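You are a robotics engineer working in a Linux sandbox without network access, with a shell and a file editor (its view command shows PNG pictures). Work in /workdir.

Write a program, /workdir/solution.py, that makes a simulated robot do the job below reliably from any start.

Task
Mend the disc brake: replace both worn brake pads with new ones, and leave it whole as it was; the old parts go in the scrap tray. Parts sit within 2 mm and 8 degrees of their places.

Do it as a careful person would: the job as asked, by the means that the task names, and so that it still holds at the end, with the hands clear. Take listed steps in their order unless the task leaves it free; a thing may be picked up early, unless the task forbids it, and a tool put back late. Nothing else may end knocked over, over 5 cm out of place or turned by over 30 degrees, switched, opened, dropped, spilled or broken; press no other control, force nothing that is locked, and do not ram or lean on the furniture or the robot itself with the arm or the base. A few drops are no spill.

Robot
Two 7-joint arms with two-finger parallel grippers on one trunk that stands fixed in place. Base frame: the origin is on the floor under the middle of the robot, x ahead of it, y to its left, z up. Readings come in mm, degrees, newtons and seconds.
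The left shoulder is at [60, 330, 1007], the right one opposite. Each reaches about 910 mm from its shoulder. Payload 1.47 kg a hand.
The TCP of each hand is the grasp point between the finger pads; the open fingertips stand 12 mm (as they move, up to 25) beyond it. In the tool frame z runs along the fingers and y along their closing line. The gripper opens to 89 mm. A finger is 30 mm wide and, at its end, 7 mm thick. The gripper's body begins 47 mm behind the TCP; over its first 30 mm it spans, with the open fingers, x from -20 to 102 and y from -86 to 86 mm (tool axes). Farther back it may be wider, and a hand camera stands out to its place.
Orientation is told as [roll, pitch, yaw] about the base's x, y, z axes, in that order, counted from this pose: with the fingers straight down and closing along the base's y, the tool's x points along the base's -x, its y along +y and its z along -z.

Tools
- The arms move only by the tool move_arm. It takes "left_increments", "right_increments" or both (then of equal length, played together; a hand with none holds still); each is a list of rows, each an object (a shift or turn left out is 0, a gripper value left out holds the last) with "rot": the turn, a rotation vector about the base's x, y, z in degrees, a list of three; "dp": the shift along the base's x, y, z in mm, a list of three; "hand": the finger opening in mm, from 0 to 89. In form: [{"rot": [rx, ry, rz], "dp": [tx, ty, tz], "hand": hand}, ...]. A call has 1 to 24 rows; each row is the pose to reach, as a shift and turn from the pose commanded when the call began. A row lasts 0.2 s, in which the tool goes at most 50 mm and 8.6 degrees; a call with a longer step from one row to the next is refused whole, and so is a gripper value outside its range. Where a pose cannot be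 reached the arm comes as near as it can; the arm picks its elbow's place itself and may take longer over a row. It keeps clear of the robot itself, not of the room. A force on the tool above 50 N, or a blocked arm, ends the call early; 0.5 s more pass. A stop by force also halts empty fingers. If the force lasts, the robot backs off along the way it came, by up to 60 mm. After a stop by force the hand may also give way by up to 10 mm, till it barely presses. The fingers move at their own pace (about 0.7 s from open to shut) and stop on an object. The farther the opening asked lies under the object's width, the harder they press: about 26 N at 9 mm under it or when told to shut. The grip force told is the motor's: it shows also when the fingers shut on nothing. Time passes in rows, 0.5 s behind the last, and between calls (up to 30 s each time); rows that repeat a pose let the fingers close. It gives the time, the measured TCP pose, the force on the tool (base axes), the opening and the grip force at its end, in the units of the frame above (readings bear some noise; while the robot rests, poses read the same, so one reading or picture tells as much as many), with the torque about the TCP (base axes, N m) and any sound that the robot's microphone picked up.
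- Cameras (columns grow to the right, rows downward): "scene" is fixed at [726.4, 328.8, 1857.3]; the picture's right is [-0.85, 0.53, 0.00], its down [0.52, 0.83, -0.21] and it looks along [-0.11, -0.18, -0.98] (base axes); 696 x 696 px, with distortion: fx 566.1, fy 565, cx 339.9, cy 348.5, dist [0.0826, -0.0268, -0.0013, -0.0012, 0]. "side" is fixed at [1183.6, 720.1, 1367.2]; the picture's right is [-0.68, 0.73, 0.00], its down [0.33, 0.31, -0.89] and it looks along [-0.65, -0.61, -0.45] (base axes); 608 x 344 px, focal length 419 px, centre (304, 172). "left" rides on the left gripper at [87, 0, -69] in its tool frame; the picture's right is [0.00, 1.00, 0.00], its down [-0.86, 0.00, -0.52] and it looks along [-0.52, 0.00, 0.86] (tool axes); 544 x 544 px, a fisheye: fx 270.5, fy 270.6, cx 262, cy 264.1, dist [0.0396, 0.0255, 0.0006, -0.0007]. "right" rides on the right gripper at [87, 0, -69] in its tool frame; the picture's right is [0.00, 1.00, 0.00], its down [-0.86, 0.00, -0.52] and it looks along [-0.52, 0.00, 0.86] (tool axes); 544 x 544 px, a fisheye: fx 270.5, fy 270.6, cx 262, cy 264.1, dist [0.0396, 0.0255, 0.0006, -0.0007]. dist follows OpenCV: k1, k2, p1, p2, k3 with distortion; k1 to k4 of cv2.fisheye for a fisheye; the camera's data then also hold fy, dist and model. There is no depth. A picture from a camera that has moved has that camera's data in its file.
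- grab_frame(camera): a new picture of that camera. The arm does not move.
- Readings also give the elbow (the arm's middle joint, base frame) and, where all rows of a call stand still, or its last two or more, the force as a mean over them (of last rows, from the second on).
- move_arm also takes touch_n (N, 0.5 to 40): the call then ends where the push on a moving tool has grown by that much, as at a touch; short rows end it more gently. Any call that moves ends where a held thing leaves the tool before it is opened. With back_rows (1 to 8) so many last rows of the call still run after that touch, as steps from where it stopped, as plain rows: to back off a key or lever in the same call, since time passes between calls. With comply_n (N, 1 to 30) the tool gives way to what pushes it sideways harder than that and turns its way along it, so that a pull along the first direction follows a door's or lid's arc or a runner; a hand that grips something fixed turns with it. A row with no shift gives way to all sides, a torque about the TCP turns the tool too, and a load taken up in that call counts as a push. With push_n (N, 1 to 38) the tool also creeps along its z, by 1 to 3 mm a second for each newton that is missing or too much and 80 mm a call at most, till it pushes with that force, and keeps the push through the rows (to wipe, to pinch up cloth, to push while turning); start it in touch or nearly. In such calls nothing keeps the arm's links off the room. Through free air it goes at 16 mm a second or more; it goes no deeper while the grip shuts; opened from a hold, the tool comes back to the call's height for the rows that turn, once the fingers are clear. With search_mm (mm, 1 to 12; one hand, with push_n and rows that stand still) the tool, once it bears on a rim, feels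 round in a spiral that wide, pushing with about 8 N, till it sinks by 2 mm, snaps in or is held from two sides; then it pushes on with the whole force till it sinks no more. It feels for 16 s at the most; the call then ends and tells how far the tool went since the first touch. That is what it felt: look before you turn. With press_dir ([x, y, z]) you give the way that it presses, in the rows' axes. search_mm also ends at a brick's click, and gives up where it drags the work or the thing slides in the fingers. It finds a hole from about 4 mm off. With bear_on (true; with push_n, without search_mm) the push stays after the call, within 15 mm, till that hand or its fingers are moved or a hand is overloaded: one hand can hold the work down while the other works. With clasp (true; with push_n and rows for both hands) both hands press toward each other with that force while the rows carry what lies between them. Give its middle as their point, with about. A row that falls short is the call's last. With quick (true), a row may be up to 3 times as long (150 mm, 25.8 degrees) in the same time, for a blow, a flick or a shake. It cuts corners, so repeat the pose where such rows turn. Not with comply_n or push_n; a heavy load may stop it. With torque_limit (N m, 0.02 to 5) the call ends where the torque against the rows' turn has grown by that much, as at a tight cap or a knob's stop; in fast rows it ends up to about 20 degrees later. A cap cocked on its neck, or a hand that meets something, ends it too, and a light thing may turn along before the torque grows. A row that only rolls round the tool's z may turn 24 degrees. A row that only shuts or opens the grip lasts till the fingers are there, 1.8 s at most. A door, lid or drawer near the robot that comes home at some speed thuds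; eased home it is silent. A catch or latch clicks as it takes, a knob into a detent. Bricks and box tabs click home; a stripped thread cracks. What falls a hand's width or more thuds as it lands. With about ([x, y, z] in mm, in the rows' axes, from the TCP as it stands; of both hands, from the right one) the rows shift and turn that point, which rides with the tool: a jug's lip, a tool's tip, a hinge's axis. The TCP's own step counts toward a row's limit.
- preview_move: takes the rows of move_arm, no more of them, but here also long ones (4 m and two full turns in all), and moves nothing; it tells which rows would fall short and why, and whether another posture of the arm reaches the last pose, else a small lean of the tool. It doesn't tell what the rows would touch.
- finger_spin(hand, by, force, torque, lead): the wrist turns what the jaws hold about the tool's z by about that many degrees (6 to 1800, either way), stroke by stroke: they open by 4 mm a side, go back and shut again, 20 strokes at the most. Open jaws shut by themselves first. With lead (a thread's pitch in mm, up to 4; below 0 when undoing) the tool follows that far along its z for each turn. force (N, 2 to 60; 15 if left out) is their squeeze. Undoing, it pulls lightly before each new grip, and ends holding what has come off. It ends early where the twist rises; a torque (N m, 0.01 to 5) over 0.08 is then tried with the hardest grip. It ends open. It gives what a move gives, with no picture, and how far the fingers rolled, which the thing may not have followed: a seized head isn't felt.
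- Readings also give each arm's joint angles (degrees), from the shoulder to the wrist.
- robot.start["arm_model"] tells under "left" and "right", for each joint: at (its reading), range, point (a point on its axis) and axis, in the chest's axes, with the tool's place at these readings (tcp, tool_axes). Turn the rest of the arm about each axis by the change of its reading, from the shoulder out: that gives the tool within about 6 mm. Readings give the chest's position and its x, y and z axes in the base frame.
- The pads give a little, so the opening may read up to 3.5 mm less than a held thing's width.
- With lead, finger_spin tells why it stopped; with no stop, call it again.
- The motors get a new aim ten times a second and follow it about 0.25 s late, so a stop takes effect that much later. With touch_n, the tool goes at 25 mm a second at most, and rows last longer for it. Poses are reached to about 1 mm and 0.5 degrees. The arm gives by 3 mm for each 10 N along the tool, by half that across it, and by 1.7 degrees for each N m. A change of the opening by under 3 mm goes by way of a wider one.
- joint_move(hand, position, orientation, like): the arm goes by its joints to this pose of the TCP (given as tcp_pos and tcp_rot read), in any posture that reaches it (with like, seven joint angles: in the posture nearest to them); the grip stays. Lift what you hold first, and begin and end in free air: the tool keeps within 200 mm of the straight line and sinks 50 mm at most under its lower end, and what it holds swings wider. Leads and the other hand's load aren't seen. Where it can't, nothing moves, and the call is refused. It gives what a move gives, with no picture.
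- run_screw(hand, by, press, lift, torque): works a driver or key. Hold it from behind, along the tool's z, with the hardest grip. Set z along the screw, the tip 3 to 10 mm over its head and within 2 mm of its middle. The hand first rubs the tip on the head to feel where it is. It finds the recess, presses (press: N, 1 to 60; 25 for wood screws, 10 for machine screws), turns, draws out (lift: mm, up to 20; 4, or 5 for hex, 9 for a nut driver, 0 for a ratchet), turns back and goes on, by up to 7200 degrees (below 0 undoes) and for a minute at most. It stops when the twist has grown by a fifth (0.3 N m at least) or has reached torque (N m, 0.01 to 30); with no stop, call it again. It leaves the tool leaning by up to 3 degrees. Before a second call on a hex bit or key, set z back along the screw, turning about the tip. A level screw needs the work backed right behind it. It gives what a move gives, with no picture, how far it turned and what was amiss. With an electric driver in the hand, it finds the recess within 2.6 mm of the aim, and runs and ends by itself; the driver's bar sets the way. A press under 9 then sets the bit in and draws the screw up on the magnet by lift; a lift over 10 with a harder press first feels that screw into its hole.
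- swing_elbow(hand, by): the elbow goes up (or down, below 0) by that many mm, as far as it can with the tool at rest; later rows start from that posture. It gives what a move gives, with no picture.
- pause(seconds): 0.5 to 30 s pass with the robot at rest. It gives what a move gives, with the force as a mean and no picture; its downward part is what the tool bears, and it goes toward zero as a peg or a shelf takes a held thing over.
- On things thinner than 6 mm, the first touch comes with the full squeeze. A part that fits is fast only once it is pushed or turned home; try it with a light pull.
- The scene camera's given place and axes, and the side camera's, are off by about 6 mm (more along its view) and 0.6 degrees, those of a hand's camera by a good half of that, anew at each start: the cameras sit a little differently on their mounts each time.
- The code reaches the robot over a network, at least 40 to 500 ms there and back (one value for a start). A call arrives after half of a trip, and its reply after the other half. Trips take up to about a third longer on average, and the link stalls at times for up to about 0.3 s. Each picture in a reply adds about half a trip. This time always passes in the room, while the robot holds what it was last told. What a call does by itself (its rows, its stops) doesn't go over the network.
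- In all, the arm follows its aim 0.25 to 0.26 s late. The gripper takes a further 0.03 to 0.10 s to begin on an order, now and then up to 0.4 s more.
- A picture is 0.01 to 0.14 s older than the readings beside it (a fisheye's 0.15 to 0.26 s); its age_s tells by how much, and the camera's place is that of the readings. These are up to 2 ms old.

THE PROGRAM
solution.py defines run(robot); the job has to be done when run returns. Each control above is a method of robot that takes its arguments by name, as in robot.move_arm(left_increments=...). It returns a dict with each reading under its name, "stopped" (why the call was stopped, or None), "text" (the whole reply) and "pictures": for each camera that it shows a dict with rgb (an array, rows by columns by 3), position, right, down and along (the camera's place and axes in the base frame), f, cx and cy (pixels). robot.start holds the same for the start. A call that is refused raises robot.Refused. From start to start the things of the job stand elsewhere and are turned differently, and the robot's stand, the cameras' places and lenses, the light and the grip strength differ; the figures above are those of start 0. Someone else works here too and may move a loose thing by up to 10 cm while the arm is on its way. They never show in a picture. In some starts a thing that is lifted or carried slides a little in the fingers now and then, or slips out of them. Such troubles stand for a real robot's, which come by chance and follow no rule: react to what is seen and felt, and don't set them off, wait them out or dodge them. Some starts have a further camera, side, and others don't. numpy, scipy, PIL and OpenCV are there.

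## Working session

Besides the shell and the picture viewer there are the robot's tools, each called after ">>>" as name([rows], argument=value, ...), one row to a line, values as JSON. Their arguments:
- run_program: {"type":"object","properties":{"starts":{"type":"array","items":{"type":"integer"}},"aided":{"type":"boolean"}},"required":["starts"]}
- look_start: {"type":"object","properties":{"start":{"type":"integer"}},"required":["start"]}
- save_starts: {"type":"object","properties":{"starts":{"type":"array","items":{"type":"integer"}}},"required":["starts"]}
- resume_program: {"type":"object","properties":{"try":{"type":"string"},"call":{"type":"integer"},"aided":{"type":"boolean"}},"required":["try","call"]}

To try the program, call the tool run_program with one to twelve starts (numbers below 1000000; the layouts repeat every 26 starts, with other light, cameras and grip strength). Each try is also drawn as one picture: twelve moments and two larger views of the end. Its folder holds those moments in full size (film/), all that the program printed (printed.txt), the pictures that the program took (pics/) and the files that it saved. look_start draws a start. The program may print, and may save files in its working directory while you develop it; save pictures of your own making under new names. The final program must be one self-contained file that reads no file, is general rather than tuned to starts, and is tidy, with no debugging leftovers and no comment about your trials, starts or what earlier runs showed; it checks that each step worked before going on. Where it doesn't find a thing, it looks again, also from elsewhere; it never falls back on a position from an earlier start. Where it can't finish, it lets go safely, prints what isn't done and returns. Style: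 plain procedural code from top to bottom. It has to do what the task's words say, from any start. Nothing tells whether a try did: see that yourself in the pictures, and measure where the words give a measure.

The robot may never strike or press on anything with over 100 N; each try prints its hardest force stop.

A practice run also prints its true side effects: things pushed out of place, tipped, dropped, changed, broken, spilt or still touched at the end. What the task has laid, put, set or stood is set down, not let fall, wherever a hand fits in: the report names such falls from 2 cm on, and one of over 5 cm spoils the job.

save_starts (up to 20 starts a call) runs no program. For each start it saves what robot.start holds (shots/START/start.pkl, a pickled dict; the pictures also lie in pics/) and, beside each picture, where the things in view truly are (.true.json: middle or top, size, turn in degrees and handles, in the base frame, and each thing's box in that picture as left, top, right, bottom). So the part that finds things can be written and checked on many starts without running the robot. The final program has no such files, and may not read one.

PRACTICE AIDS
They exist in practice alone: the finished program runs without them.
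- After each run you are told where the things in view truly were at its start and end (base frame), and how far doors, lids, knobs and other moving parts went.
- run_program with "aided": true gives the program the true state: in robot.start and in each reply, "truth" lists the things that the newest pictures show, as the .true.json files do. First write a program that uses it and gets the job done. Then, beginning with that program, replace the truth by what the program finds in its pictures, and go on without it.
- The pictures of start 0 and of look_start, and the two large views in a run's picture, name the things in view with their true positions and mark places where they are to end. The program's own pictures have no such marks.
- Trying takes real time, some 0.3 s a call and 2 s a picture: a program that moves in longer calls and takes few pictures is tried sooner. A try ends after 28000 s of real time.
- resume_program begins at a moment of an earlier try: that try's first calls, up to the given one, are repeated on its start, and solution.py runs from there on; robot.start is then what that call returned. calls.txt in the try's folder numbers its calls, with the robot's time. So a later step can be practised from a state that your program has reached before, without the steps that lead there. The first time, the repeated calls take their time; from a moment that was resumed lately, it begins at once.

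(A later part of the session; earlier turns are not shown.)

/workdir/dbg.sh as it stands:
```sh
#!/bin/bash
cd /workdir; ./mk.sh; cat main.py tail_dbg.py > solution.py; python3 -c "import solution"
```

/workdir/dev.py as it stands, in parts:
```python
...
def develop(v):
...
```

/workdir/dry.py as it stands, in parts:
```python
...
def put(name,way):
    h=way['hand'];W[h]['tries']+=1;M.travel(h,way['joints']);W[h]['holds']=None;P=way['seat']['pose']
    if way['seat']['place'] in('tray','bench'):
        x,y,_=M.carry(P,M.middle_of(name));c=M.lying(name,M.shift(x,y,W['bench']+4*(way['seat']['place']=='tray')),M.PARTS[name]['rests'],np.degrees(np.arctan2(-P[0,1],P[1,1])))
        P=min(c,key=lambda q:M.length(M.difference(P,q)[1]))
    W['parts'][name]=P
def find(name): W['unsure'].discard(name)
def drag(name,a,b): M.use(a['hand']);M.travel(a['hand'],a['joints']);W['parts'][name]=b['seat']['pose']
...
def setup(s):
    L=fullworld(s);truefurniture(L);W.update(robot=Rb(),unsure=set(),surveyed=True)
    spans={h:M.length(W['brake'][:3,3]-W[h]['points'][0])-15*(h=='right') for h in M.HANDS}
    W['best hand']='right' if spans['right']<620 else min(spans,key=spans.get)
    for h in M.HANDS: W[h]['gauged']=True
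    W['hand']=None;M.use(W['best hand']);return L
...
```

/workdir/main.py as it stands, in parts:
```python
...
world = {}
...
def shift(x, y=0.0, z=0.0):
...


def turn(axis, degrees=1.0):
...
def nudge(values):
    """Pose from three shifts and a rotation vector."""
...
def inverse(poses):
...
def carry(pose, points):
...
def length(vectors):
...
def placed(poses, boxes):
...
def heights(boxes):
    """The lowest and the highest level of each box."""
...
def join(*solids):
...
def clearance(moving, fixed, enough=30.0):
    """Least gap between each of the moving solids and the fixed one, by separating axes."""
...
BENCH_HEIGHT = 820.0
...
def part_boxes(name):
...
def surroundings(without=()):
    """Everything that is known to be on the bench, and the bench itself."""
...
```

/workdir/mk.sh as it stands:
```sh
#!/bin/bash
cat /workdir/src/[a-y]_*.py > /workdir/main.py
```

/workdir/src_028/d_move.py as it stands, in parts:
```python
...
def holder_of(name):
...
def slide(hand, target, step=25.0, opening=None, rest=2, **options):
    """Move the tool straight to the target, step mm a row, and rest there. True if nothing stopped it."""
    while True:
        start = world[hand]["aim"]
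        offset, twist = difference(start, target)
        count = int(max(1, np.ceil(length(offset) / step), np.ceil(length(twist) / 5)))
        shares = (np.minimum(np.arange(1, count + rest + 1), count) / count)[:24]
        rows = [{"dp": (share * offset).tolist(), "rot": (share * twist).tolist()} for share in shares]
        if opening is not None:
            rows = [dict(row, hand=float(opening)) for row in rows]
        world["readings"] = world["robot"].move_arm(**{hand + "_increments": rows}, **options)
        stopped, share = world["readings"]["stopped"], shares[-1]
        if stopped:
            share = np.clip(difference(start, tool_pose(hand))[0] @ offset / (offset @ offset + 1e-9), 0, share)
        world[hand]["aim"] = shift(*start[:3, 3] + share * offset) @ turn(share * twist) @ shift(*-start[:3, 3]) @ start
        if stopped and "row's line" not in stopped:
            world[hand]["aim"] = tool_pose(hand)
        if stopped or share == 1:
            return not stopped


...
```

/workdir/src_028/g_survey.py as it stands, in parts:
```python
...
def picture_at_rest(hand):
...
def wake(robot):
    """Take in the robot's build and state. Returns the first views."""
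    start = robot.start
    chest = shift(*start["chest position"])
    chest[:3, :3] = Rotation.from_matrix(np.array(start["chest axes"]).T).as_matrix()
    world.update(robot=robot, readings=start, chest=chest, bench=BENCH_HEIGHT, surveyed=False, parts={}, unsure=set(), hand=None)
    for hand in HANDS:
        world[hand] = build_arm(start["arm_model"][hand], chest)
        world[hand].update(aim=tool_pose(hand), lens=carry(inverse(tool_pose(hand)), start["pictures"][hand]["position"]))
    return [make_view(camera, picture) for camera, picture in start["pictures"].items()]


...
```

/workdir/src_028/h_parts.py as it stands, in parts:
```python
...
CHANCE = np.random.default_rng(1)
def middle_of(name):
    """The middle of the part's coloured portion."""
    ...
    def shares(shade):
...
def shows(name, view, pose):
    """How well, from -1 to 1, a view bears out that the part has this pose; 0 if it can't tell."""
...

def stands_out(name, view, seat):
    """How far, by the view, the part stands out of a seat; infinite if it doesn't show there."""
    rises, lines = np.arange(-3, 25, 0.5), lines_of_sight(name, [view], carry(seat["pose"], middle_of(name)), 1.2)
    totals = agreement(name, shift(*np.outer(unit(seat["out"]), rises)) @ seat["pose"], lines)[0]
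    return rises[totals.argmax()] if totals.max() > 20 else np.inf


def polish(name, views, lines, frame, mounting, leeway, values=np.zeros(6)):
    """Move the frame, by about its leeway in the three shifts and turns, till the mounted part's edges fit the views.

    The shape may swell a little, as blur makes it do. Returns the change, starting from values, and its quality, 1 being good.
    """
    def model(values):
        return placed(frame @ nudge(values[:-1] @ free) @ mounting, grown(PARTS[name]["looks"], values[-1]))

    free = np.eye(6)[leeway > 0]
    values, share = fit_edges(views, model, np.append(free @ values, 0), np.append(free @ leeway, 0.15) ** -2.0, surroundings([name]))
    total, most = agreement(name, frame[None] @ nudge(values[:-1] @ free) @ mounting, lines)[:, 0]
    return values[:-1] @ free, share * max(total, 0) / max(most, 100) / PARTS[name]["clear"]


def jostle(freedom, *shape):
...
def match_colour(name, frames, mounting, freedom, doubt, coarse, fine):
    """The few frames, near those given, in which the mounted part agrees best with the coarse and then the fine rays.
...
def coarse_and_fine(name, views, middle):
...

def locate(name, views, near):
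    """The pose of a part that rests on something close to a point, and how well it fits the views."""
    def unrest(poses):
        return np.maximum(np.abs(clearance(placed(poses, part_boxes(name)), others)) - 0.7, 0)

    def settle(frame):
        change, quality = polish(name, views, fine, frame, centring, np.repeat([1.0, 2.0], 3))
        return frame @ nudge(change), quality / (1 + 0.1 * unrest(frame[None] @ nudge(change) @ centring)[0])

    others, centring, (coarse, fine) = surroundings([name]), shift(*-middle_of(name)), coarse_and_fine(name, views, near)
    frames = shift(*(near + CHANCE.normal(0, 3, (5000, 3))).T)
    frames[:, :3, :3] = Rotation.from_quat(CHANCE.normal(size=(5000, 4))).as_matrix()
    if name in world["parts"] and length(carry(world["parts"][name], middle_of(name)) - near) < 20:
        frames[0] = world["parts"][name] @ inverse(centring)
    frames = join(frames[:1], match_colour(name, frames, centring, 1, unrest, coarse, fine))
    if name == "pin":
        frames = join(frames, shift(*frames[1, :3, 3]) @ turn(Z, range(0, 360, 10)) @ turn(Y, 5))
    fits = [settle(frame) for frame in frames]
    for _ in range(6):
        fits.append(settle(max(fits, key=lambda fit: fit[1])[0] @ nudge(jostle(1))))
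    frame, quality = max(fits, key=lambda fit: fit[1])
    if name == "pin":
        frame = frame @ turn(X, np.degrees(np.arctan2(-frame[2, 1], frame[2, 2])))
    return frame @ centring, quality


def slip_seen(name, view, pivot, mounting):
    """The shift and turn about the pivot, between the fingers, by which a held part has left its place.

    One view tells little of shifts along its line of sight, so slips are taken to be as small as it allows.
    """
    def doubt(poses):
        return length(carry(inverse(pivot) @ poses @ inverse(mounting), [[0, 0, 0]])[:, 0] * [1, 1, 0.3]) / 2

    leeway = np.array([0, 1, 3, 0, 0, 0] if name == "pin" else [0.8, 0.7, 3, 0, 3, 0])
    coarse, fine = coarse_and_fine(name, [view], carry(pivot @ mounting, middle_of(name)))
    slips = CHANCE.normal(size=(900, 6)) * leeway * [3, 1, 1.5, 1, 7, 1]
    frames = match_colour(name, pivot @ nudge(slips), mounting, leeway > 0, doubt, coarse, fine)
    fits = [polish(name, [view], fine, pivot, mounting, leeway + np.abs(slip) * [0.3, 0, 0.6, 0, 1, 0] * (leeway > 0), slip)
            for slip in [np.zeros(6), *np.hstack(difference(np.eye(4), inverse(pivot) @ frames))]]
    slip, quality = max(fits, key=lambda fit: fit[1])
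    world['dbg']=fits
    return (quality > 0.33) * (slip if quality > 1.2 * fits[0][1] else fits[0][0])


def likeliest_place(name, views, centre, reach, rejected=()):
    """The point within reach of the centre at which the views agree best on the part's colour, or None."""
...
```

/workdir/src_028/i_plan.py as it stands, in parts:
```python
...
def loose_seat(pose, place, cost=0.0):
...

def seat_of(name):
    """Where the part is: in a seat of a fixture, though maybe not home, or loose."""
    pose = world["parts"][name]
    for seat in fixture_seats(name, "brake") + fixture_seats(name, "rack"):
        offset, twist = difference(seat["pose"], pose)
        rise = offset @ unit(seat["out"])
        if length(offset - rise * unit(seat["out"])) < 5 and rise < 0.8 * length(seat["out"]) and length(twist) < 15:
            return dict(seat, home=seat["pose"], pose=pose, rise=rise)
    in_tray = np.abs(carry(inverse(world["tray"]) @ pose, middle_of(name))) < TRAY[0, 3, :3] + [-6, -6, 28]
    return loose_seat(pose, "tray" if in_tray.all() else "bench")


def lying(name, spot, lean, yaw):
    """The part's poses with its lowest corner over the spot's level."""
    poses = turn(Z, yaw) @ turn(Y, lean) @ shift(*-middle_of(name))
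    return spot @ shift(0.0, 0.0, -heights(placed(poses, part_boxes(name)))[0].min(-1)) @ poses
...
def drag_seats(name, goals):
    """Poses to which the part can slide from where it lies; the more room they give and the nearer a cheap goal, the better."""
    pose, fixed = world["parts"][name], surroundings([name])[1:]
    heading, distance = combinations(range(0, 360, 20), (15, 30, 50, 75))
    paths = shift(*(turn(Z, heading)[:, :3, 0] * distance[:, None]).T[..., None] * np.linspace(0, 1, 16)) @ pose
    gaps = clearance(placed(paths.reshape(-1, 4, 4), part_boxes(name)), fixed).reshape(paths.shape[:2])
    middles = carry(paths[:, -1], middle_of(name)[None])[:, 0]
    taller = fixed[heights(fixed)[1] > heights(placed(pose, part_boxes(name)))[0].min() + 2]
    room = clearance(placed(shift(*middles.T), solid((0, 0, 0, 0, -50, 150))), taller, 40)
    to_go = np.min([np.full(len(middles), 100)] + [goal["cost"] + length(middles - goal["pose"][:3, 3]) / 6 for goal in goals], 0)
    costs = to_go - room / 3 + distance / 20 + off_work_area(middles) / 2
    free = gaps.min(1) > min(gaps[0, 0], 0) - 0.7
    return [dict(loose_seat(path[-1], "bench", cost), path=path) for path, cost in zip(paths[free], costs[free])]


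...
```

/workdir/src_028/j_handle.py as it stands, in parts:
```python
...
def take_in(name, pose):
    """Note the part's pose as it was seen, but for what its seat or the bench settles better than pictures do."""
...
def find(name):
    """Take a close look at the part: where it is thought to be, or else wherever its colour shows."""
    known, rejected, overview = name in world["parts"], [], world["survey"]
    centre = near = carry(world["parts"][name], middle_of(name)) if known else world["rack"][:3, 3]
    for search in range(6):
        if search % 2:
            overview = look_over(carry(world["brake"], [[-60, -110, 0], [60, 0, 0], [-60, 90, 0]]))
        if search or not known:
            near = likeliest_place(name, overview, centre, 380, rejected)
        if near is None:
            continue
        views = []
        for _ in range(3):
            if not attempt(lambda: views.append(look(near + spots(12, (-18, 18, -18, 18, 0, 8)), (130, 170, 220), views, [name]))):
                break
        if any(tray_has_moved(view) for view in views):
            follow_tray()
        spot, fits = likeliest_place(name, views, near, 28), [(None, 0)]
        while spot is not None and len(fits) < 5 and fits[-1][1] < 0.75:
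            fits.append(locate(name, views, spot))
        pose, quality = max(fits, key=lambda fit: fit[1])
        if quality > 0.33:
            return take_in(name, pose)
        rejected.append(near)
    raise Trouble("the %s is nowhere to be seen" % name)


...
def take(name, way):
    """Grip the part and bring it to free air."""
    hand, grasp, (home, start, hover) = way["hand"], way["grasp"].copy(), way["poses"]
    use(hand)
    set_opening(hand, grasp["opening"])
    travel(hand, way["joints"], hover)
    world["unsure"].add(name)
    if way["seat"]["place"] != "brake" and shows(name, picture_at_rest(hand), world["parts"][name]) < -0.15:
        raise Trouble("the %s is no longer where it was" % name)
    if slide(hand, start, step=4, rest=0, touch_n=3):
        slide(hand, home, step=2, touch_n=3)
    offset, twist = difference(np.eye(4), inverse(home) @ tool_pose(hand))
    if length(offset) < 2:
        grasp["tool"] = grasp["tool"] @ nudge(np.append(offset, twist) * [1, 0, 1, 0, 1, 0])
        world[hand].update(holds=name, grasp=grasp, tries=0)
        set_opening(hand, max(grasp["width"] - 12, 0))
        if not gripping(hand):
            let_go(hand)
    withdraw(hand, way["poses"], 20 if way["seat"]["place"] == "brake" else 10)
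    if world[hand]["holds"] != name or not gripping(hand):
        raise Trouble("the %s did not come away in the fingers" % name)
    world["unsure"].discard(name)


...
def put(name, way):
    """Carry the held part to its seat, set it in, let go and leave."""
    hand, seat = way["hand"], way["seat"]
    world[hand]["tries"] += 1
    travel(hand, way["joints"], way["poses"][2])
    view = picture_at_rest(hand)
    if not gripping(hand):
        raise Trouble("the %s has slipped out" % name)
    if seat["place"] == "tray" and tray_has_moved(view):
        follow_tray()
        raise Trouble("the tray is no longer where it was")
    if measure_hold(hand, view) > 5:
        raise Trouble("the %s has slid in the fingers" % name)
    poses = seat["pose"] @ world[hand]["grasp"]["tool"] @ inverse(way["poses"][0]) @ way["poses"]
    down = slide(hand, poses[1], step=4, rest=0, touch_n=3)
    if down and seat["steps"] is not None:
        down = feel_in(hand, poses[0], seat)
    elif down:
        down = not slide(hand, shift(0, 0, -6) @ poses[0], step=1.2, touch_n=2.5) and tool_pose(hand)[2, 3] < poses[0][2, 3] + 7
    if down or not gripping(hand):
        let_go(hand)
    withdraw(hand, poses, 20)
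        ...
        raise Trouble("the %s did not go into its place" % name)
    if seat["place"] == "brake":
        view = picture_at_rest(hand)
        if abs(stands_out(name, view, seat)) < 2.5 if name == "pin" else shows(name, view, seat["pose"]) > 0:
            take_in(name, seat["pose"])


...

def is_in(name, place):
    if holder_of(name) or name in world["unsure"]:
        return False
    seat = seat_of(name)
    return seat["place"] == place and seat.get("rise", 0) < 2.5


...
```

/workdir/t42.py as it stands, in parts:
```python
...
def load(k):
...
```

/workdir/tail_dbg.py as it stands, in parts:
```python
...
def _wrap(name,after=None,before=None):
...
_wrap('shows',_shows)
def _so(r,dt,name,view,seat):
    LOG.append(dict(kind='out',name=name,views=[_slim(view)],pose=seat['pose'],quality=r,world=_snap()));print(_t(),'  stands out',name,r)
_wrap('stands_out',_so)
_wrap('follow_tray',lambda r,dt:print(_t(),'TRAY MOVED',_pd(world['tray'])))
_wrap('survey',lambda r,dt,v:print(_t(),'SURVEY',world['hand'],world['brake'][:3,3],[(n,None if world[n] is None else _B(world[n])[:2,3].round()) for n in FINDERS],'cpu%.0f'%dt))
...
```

```bash
cd /workdir; export OMP_NUM_THREADS=1; python3 - <<'E'
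p='src/h_parts.py';s=open(p).read()
old=s[s.index('def locate('):s.index('def slip_seen')]
new='''def locate(name, views, near):
    """The pose of a part that covers a point and rests on something or sits in a seat, and how well it fits the views."""
    def unrest(poses):
        return np.maximum(np.abs(clearance(placed(poses, part_boxes(name)), others)) - 0.7, 0)

    def settle(frame):
        change, quality = polish(name, views, fine, frame, centring, np.repeat([1.0, 2.0], 3))
        frame = frame @ nudge(change)
        if name == "pin":
            frame = frame @ turn(X, np.degrees(np.arctan2(-frame[2, 1], frame[2, 2])))
        seated = seat_at(name, frame @ centring)["place"] in ("brake", "rack")
        return frame, quality * 1.15 if seated else quality / (1 + 0.1 * unrest(frame[None] @ centring)[0])

    others, centring, (coarse, fine) = surroundings([name]), shift(*-middle_of(name)), coarse_and_fine(name, views, near)
    frames = shift(*(near + CHANCE.normal(0, 3, (5000, 3))).T)
    frames[:, :3, :3] = Rotation.from_quat(CHANCE.normal(size=(5000, 4))).as_matrix()
    frames = frames @ shift(*(CHANCE.uniform(-SPREAD, SPREAD, (5000, 3)) * part_boxes(name)[0, 3, :3]).T)
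    if name in world["parts"] and length(carry(world["parts"][name], middle_of(name)) - near) < 20:
        frames[0] = world["parts"][name] @ inverse(centring)
    frames = join(frames[:1], match_colour(name, frames, centring, 1, unrest, coarse, fine))
    if name == "pin":
        frames = join(frames, shift(*frames[1, :3, 3]) @ turn(Z, range(0, 360, 10)) @ turn(Y, 5))
    fits = [settle(frame) for frame in frames]
    for _ in range(6):
        fits.append(settle(max(fits, key=lambda fit: fit[1])[0] @ nudge(jostle(1))))
    frame, quality = max(fits, key=lambda fit: fit[1])
    return frame @ centring, quality


SPREAD=0.7
'''
s=s.replace(old,new);open(p,'w').write(s)
p='src/i_plan.py';s=open(p).read()
s=s.replace('''def seat_of(name):
    """Where the part is: in a seat of a fixture, though maybe not home, or loose."""
    pose = world["parts"][name]
''','''def seat_at(name, pose):
    """Where a part with this pose is: in a seat of a fixture, though maybe not home, or loose."""
''')
s=s.replace('''    return loose_seat(pose, "tray" if in_tray.all() else "bench")
''','''    return loose_seat(pose, "tray" if in_tray.all() else "bench")


def seat_of(name):
    return seat_at(name, world["parts"][name])
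''')
open(p,'w').write(s)
E
./mk.sh; cat > t54.py <<'E'
from dev import *
import sys,time
W=M.world
runs=sys.argv[1].split(',');rng=np.random.default_rng(0)
for run in runs:
    L=pickle.load(open(f'runs/{run}/log.pkl','rb'));seen=set()
    for i,e in enumerate(L['log']):
        t=e['world']['readings']['t']
        if e['kind']!='locate' or t in seen or e['name']=='pin': continue
        seen.add(t)
        W.clear();W.update(e['world']);V=[develop(v) for v in e['views']];n=e['name']
        c=M.carry(e['pose'],M.middle_of(n));spot=M.likeliest_place(n,V,c+rng.normal(0,8,3),28)
        if spot is None: continue
        out=[]
        for sp in (0,0.5,0.9):
            M.SPREAD=sp;out.append([M.locate(n,V,spot)[1] for _ in range(2)])
        print(run,i,n[-8:],'%.2f d%.0f'%(e['quality'],M.length(spot-c)),np.array(out).round(2).tolist(),flush=True)
E
(timeout 570 python3 t54.py 028_start117,027_start2,028_start109 > o0 2>&1 &); timeout 570 python3 t54.py 028_start118,028_start121,028_start120,028_start124 > o1 2>&1; sleep 3; cat o0 o1
```

```text
028_start117 0  new pad 1.08 d5 [[1.07, 1.07], [1.08, 1.07], [1.07, 1.1]]
028_start117 1  new pad 1.08 d11 [[1.08, 1.08], [1.09, 1.08], [1.07, 1.09]]
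028_start117 8 spacer 0.75 d11 [[0.86, 0.84], [0.85, 0.86], [0.87, 0.86]]
028_start117 10 worn pad 1.31 d24 [[0.37, 0.56], [1.4, 1.41], [1.42, 1.4]]
028_start117 12 worn pad 1.34 d7 [[1.34, 1.34], [1.35, 1.33], [1.34, 1.33]]
028_start117 15  new pad 1.17 d5 [[1.13, 1.14], [1.14, 1.13], [1.14, 1.14]]
028_start117 18  new pad 0.97 d16 [[1.12, 1.07], [1.12, 1.14], [1.14, 1.15]]
028_start117 24  new pad 1.18 d18 [[1.17, 1.17], [1.17, 1.17], [1.17, 1.17]]
028_start117 27  new pad 0.96 d16 [[1.09, 1.07], [1.07, 1.09], [1.09, 1.1]]
028_start117 29  new pad 0.86 d17 [[0.2, 0.17], [0.89, 0.89], [0.89, 0.88]]
028_start117 30  new pad 0.34 d5 [[1.03, 1.03], [1.03, 1.03], [1.03, 1.03]]
028_start117 35  new pad 1.04 d9 [[1.03, 1.02], [1.03, 1.03], [1.03, 1.03]]
028_start117 38  new pad 0.80 d5 [[0.82, 0.82], [0.82, 0.82], [0.82, 0.82]]
028_start117 41  new pad 0.94 d15 [[1.06, 1.07], [1.06, 1.06], [1.06, 1.06]]
027_start2 0  new pad 1.01 d13 [[0.99, 0.99], [0.98, 0.94], [0.97, 1.01]]
027_start2 1  new pad 0.94 d18 [[0.23, 0.21], [0.2, 0.98], [0.98, 0.98]]
027_start2 2  new pad 1.03 d18 [[0.99, 0.99], [1.06, 1.03], [1.05, 1.02]]
027_start2 3  new pad 1.00 d16 [[1.02, 1.03], [1.03, 1.0], [1.03, 1.0]]
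027_start2 4  new pad 0.84 d11 [[0.82, 0.81], [0.81, 0.81], [0.81, 0.81]]
027_start2 5  new pad 0.37 d15 [[0.8, 0.79], [0.78, 0.81], [0.84, 0.84]]
027_start2 13 spacer 1.02 d10 [[1.16, 1.16], [1.17, 1.18], [1.16, 1.2]]
028_start109 0  new pad 1.08 d2 [[1.09, 1.08], [1.09, 1.08], [1.08, 1.08]]
028_start109 1  new pad 1.03 d12 [[1.04, 1.01], [1.05, 1.03], [1.03, 1.01]]
028_start109 4  new pad 1.10 d7 [[1.08, 1.07], [1.08, 1.08], [1.08, 1.09]]
028_start109 7  new pad 0.94 d15 [[1.07, 1.06], [1.06, 1.06], [1.07, 1.07]]
028_start109 11 spacer 1.00 d11 [[1.23, 1.24], [1.21, 1.22], [1.21, 1.21]]
028_start109 13 worn pad 0.90 d6 [[0.91, 0.9], [0.91, 0.9], [0.9, 0.91]]
028_start109 15 worn pad 1.08 d8 [[1.08, 1.06], [1.07, 1.06], [1.07, 0.76]]
028_start109 21  new pad 1.11 d11 [[1.1, 1.1], [1.1, 1.1], [1.1, 1.1]]
028_start109 24  new pad 0.87 d15 [[1.02, 1.02], [1.02, 1.01], [1.01, 1.02]]
028_start118 0  new pad 0.95 d11 [[0.98, 0.99], [0.99, 0.98], [0.98, 0.97]]
028_start118 1  new pad 1.01 d9 [[1.02, 1.01], [1.01, 1.0], [1.0, 1.0]]
028_start118 5 spacer 0.89 d10 [[0.98, 1.0], [0.97, 1.0], [1.01, 1.0]]
028_start118 7 worn pad 1.03 d15 [[1.09, 1.1], [1.09, 1.08], [1.08, 1.09]]
028_start118 9 worn pad 1.20 d7 [[1.16, 1.16], [1.16, 1.17], [1.18, 1.17]]
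028_start118 12  new pad 0.80 d10 [[0.8, 0.79], [0.8, 0.81], [0.81, 0.8]]
028_start118 15  new pad 0.92 d16 [[1.08, 1.09], [1.08, 1.07], [1.08, 1.08]]
028_start118 21  new pad 1.09 d19 [[1.16, 1.15], [1.14, 1.15], [1.15, 1.16]]
028_start118 24  new pad 0.97 d15 [[1.12, 1.13], [1.11, 1.11], [1.12, 1.11]]
028_start121 0  new pad 1.07 d18 [[1.07, 1.08], [1.09, 1.07], [1.05, 1.06]]
028_start121 1  new pad 0.84 d6 [[0.83, 0.83], [0.83, 0.83], [0.81, 0.83]]
028_start121 8 spacer 0.78 d10 [[0.86, 0.89], [0.85, 0.86], [0.93, 0.83]]
028_start121 10 worn pad 0.94 d7 [[0.92, 0.92], [0.94, 0.95], [0.93, 0.93]]
028_start121 12 worn pad 0.99 d22 [[0.32, 0.58], [0.66, 0.45], [1.04, 0.99]]
028_start121 15  new pad 0.80 d4 [[0.78, 0.78], [0.8, 0.78], [0.78, 0.8]]
028_start121 18  new pad 0.86 d16 [[1.04, 1.03], [1.02, 1.06], [1.06, 1.07]]
028_start121 23  new pad 0.08 d23 [[1.02, 0.87], [1.0, 0.99], [1.0, 1.0]]
028_start121 27  new pad 0.95 d5 [[0.97, 0.96], [0.96, 0.96], [0.96, 0.96]]
028_start121 30  new pad 0.71 d15 [[0.89, 0.87], [0.9, 0.89], [0.88, 0.9]]
028_start120 0  new pad 1.01 d16 [[1.03, 1.01], [1.02, 0.99], [1.04, 1.02]]
028_start120 1  new pad 1.00 d15 [[1.0, 1.01], [0.99, 1.0], [1.0, 1.0]]
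028_start120 5 spacer 1.05 d10 [[1.22, 1.2], [1.18, 1.2], [1.19, 1.22]]
028_start120 7 worn pad 1.28 d24 [[0.33, 0.65], [0.32, 0.62], [1.27, 0.66]]
028_start120 9 worn pad 1.08 d8 [[1.07, 1.09], [1.09, 1.07], [1.08, 1.1]]
028_start120 12  new pad 1.07 d6 [[1.08, 1.09], [1.08, 1.08], [1.09, 1.09]]
028_start120 16  new pad 0.92 d15 [[1.07, 1.07], [1.04, 1.06], [1.06, 1.06]]
028_start120 22  new pad 1.00 d14 [[0.99, 1.02], [1.0, 1.0], [1.0, 1.01]]
028_start120 25  new pad 1.02 d15 [[1.15, 1.17], [1.15, 1.17], [1.13, 1.15]]
028_start120 30 spacer 1.01 d10 [[1.2, 1.17], [1.2, 1.19], [1.19, 1.17]]
028_start124 0  new pad 1.04 d12 [[1.04, 1.05], [1.04, 1.04], [1.06, 1.04]]
028_start124 1  new pad 1.16 d16 [[0.49, 1.17], [1.17, 1.17], [1.18, 1.18]]
028_start124 5 spacer 0.93 d10 [[1.0, 1.0], [1.0, 1.01], [0.98, 1.0]]
028_start124 7 worn pad 1.34 d20 [[1.44, 1.45], [1.45, 1.43], [1.45, 1.45]]
028_start124 9 worn pad 1.41 d14 [[1.37, 1.38], [1.39, 1.4], [1.38, 1.38]]
028_start124 12  new pad 1.15 d6 [[1.17, 1.17], [1.17, 1.16], [1.17, 1.16]]
028_start124 15  new pad 1.09 d16 [[1.26, 1.3], [1.27, 1.28], [1.27, 1.26]]
028_start124 21  new pad 1.14 d7 [[1.11, 1.11], [1.12, 1.12], [1.11, 1.12]]
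028_start124 24  new pad 1.11 d16 [[1.26, 1.26], [1.27, 1.26], [1.27, 1.26]]
```

```bash
cd /workdir; export OMP_NUM_THREADS=1; python3 - <<'E'
def sub(p,a,b):
    s=open(p).read();assert s.count(a)==1,(p,a,s.count(a));open(p,'w').write(s.replace(a,b))
sub('src/h_parts.py','(-SPREAD, SPREAD,','(-0.9, 0.9,')
sub('src/h_parts.py','SPREAD=0.7\n','')
s=open('src/h_parts.py').read();s=s.replace(s[s.index('def stands_out'):s.index('def polish')],'');open('src/h_parts.py','w').write(s)
sub('src/j_handle.py','''            fits.append(locate(name, views, spot))
        pose, quality = max(fits, key=lambda fit: fit[1])
        if quality > 0.33:
''','''            fits.append(locate(name, views, spot))
            spot = carry(fits[-1][0], middle_of(name)) if fits[-1][1] > 0.2 else spot
        pose, quality = max(fits, key=lambda fit: fit[1])
        if quality > 0.33 + known * max(length(near - centre) - 120, 0) / 600:
''')
sub('src/j_handle.py','''    """Take a close look at the part: where it is thought to be, or else wherever its colour shows."""
''','''    """Take a close look at the part: where it is thought to be, or else wherever its colour shows.

    The farther a thing lies from where the part should be, the better it has to fit.
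    """
''')
sub('src/j_handle.py','''    if seat["place"] == "brake":
        view = picture_at_rest(hand)
        if abs(stands_out(name, view, seat)) < 2.5 if name == "pin" else shows(name, view, seat["pose"]) > 0:
            take_in(name, seat["pose"])
''','''    if seat["place"] == "brake" and shows(name, picture_at_rest(hand), seat["pose"]) > 0:
        take_in(name, seat["pose"])
''')
sub('src/j_handle.py','''        world[hand].update(holds=name, grasp=grasp, tries=0)
''','''        world[hand].update(holds=name, grasp=grasp, tries=0)
        world["snapped"] = False
''')
sub('src/j_handle.py','''def is_in(name, place):
    if holder_of(name) or name in world["unsure"]:
''','''def is_in(name, place):
    """Whether the part was seen to be in the place; the pin must also have been heard to snap into the brake."""
    if holder_of(name) or name in world["unsure"] or ((name, place) == ("pin", "brake") and not world["snapped"]):
''')
sub('src/d_move.py','''        stopped, share = world["readings"]["stopped"], shares[-1]
''','''        world["snapped"] |= "snap" in world["readings"]["text"]
        stopped, share = world["readings"]["stopped"], shares[-1]
''')
sub('src/g_survey.py','''    world.update(robot=robot, readings=start, chest=chest, bench=BENCH_HEIGHT, surveyed=False, parts={}, unsure=set(), hand=None)
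''','''    world.update(robot=robot, readings=start, chest=chest, bench=BENCH_HEIGHT, hand=None,
                 parts={}, unsure=set(), surveyed=False, snapped=False)
''')
sub('src/i_plan.py','''    """Poses to which the part can slide from where it lies; the more room they give and the nearer a cheap goal, the better."""
    pose, fixed = world["parts"][name], surroundings([name])[1:]
''','''    """Poses to which a part that lies low can slide; the more room they give and the nearer a cheap goal, the better."""
    pose, fixed = world["parts"][name], surroundings([name])[1:]
    level = heights(placed(pose, part_boxes(name)))[0].min()
''')
sub('src/i_plan.py','''heights(placed(pose, part_boxes(name)))[0].min() + 2]''','''level + 2]''')
sub('src/i_plan.py','''    free = gaps.min(1) > min(gaps[0, 0], 0) - 0.7
''','''    free = (gaps.min(1) > min(gaps[0, 0], 0) - 0.7) & (level < world["bench"] + 20)
''')
s=open('tail_dbg.py').read();s=s.replace(s[s.index('def _so('):s.index("_wrap('follow_tray'")],'');open('tail_dbg.py','w').write(s)
sub('dry.py',"W['parts'][name]=P\n","W['parts'][name]=P;W['snapped']=True\n")
sub('dry.py',"surveyed=True)","surveyed=True,snapped=False)")
E
./dbg.sh; cat > t55.py <<'E'
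from dev import *
import sys,time
W=M.world
def pd(P):
    L=M.inverse(W['brake'])@P;return '%s x%s'%(L[:3,3].round(1),L[:3,0].round(2))
rng=np.random.default_rng(0)
for run in sys.argv[1].split(','):
    L=pickle.load(open(f'runs/{run}/log.pkl','rb'));seen=set()
    for i,e in enumerate(L['log']):
        t=e['world']['readings']['t']
        if e['name']!='pin' or t in seen or e['kind'] not in('locate','out'): continue
        seen.add(t)
        W.clear();W.update(e['world']);V=[develop(v) for v in e['views']];n=e['name']
        if e['kind']=='out': print(run,'shows %.2f'%M.shows(n,V[0],e['pose']));continue
        c=M.carry(e['pose'],M.middle_of(n));spot=M.likeliest_place(n,V,c+rng.normal(0,5,3),28)
        if spot is None: continue
        P,q=M.locate(n,V,spot)
        print(run,i,'was %.2f'%e['quality'],pd(e['pose']),'now %.2f'%q,pd(P),M.seat_at(n,P)['place'],flush=True)
E
(timeout 570 python3 t55.py 028_start128,028_start117,028_start115,028_start116,028_start119,028_start123,028_start125 > o0 2>&1 &); timeout 570 python3 t55.py 028_start109,028_start118,028_start121,028_start120,028_start124 > o1 2>&1; sleep 20; cat o0 o1
```

```text
028_start128 3 was 0.97 [-134.  -125.2   21.8] x[ 1.   -0.    0.03] now 1.10 [-134.  -125.2   21.8] x[ 1.   -0.    0.03] rack
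028_start128 shows 0.07
028_start128 34 was 0.41 [-18.3  -0.   94.7] x[ 1.    0.02 -0.03] now 1.12 [-18.3  -0.1  94.8] x[ 1.    0.01 -0.02] brake
028_start128 38 was 0.46 [446.7 -16.2   3.5] x[ 0.99  0.05 -0.1 ] now 0.34 [444.2 -16.8   6.2] x[ 0.98 -0.18 -0.05] bench
028_start128 42 was 0.33 [478.  -20.9  16.1] x[ 0.86  0.21 -0.46] now 0.37 [442.8 -17.8   9.8] x[ 0.41 -0.18  0.89] bench
028_start128 46 was 0.36 [446.6 -17.1   4.3] x[ 0.98 -0.2  -0.08] now 0.35 [446.6 -17.2   4.3] x[ 0.98 -0.2  -0.08] bench
028_start128 50 was 0.43 [484.  -21.   16.5] x[ 0.89  0.18 -0.41] now 0.44 [514.4 -24.1  17.8] x[ 0.89  0.15 -0.44] bench
028_start117 3 was 0.90 [-122.4 -124.5   26.3] x[ 0.92 -0.02 -0.39] now 0.90 [-122.5 -124.7   25.2] x[ 0.9   0.01 -0.44] bench
028_start117 6 was 0.96 [-132.7 -125.3   22.3] x[1.   0.   0.03] now 1.18 [-132.7 -125.2   22.3] x[1.   0.   0.03] rack
028_start117 shows 0.44
028_start115 9 was 1.09 [-133.8 -124.5   22. ] x[1.   0.01 0.03] now 1.26 [-133.8 -124.6   21.9] x[1.   0.01 0.04] rack
028_start115 shows 0.56
028_start116 3 was 0.92 [-131.7 -125.5   22.7] x[ 1.   -0.01  0.02] now 1.06 [-131.7 -125.5   22.7] x[ 1.   -0.01  0.02] rack
028_start116 shows 0.39
028_start119 3 was 1.01 [-131.7 -124.4   21.4] x[ 1.   -0.02  0.04] now 1.07 [-131.8 -124.5   21.7] x[ 1.   -0.02  0.03] rack
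028_start119 shows 0.64
028_start123 3 was 1.03 [-132.9 -125.1   20.6] x[1. 0. 0.] now 1.26 [-132.9 -125.2   20.5] x[1. 0. 0.] rack
028_start123 shows 0.64
028_start125 3 was 1.17 [-132.8 -124.5   22.1] x[ 1.   -0.01  0.02] now 1.41 [-132.8 -124.5   22. ] x[ 1.   -0.01  0.02] rack
028_start125 shows 0.54
028_start109 9 was 1.17 [-131.7 -124.4   22.3] x[ 1.   -0.01  0.03] now 1.28 [-131.7 -124.5   22.3] x[ 1.   -0.01  0.03] rack
028_start109 shows 0.51
028_start109 34 was 0.37 [-29.6   0.2  96. ] x[-0.99 -0.05  0.15] now 0.94 [-18.4  -0.4  95.5] x[ 1.   -0.   -0.03] brake
028_start109 38 was 0.39 [-24.   -6.4  96. ] x[-0.01 -1.   -0.01] now 1.11 [-18.4  -0.2  95.3] x[ 1.    0.01 -0.07] brake
028_start109 42 was 0.43 [-29.5  -0.7  94.3] x[-0.98 -0.07 -0.18] now 1.12 [-18.    0.2  95.2] x[ 1.    0.04 -0.04] brake
028_start109 46 was 0.00 [342.3 -63.2  30.2] x[0.14 0.97 0.22] now 0.00 [ 341.6 -115.4   25.5] x[-0.66 -0.75  0.01] bench
028_start109 50 was 0.43 [-29.9  -0.   94.9] x[-1.   -0.01  0.08] now 1.28 [-18.7   0.   93.8] x[ 1.    0.   -0.08] brake
028_start109 55 was 0.54 [-29.1  -0.5  94.9] x[-1.   -0.03 -0.01] now 1.10 [-17.8  -0.4  95.5] x[1.   0.01 0.01] brake
028_start109 59 was 0.00 [336.3 -76.3  18.4] x[ 0.07 -0.98  0.19] now 0.00 [340.7 -69.   11.7] x[ 0.35 -0.93 -0.01] bench
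028_start109 63 was 0.44 [-18.4  -0.4  94.9] x[ 1.   -0.05 -0.02] now 1.28 [-18.2  -0.2  94.8] x[ 1.   -0.01 -0.06] brake
028_start118 3 was 1.03 [-132.4 -124.2   22.6] x[1.   0.   0.03] now 1.23 [-132.4 -124.2   22.7] x[ 1.   -0.    0.03] rack
028_start118 shows 0.73
028_start121 3 was 0.65 [-133.1 -124.2   21.6] x[1.   0.01 0.04] now 0.68 [-133.  -124.2   21.7] x[1.   0.01 0.04] rack
028_start121 shows 0.40
028_start120 3 was 1.20 [-133.  -124.7   22.5] x[ 1.   -0.01  0.03] now 1.38 [-133.1 -124.7   22.5] x[ 1.   -0.01  0.03] rack
028_start120 shows 0.55
028_start124 3 was 1.08 [-133.  -124.6   22.7] x[ 1.   -0.    0.03] now 1.25 [-133.1 -124.6   22.6] x[ 1.   -0.    0.03] rack
028_start124 shows 0.58
```

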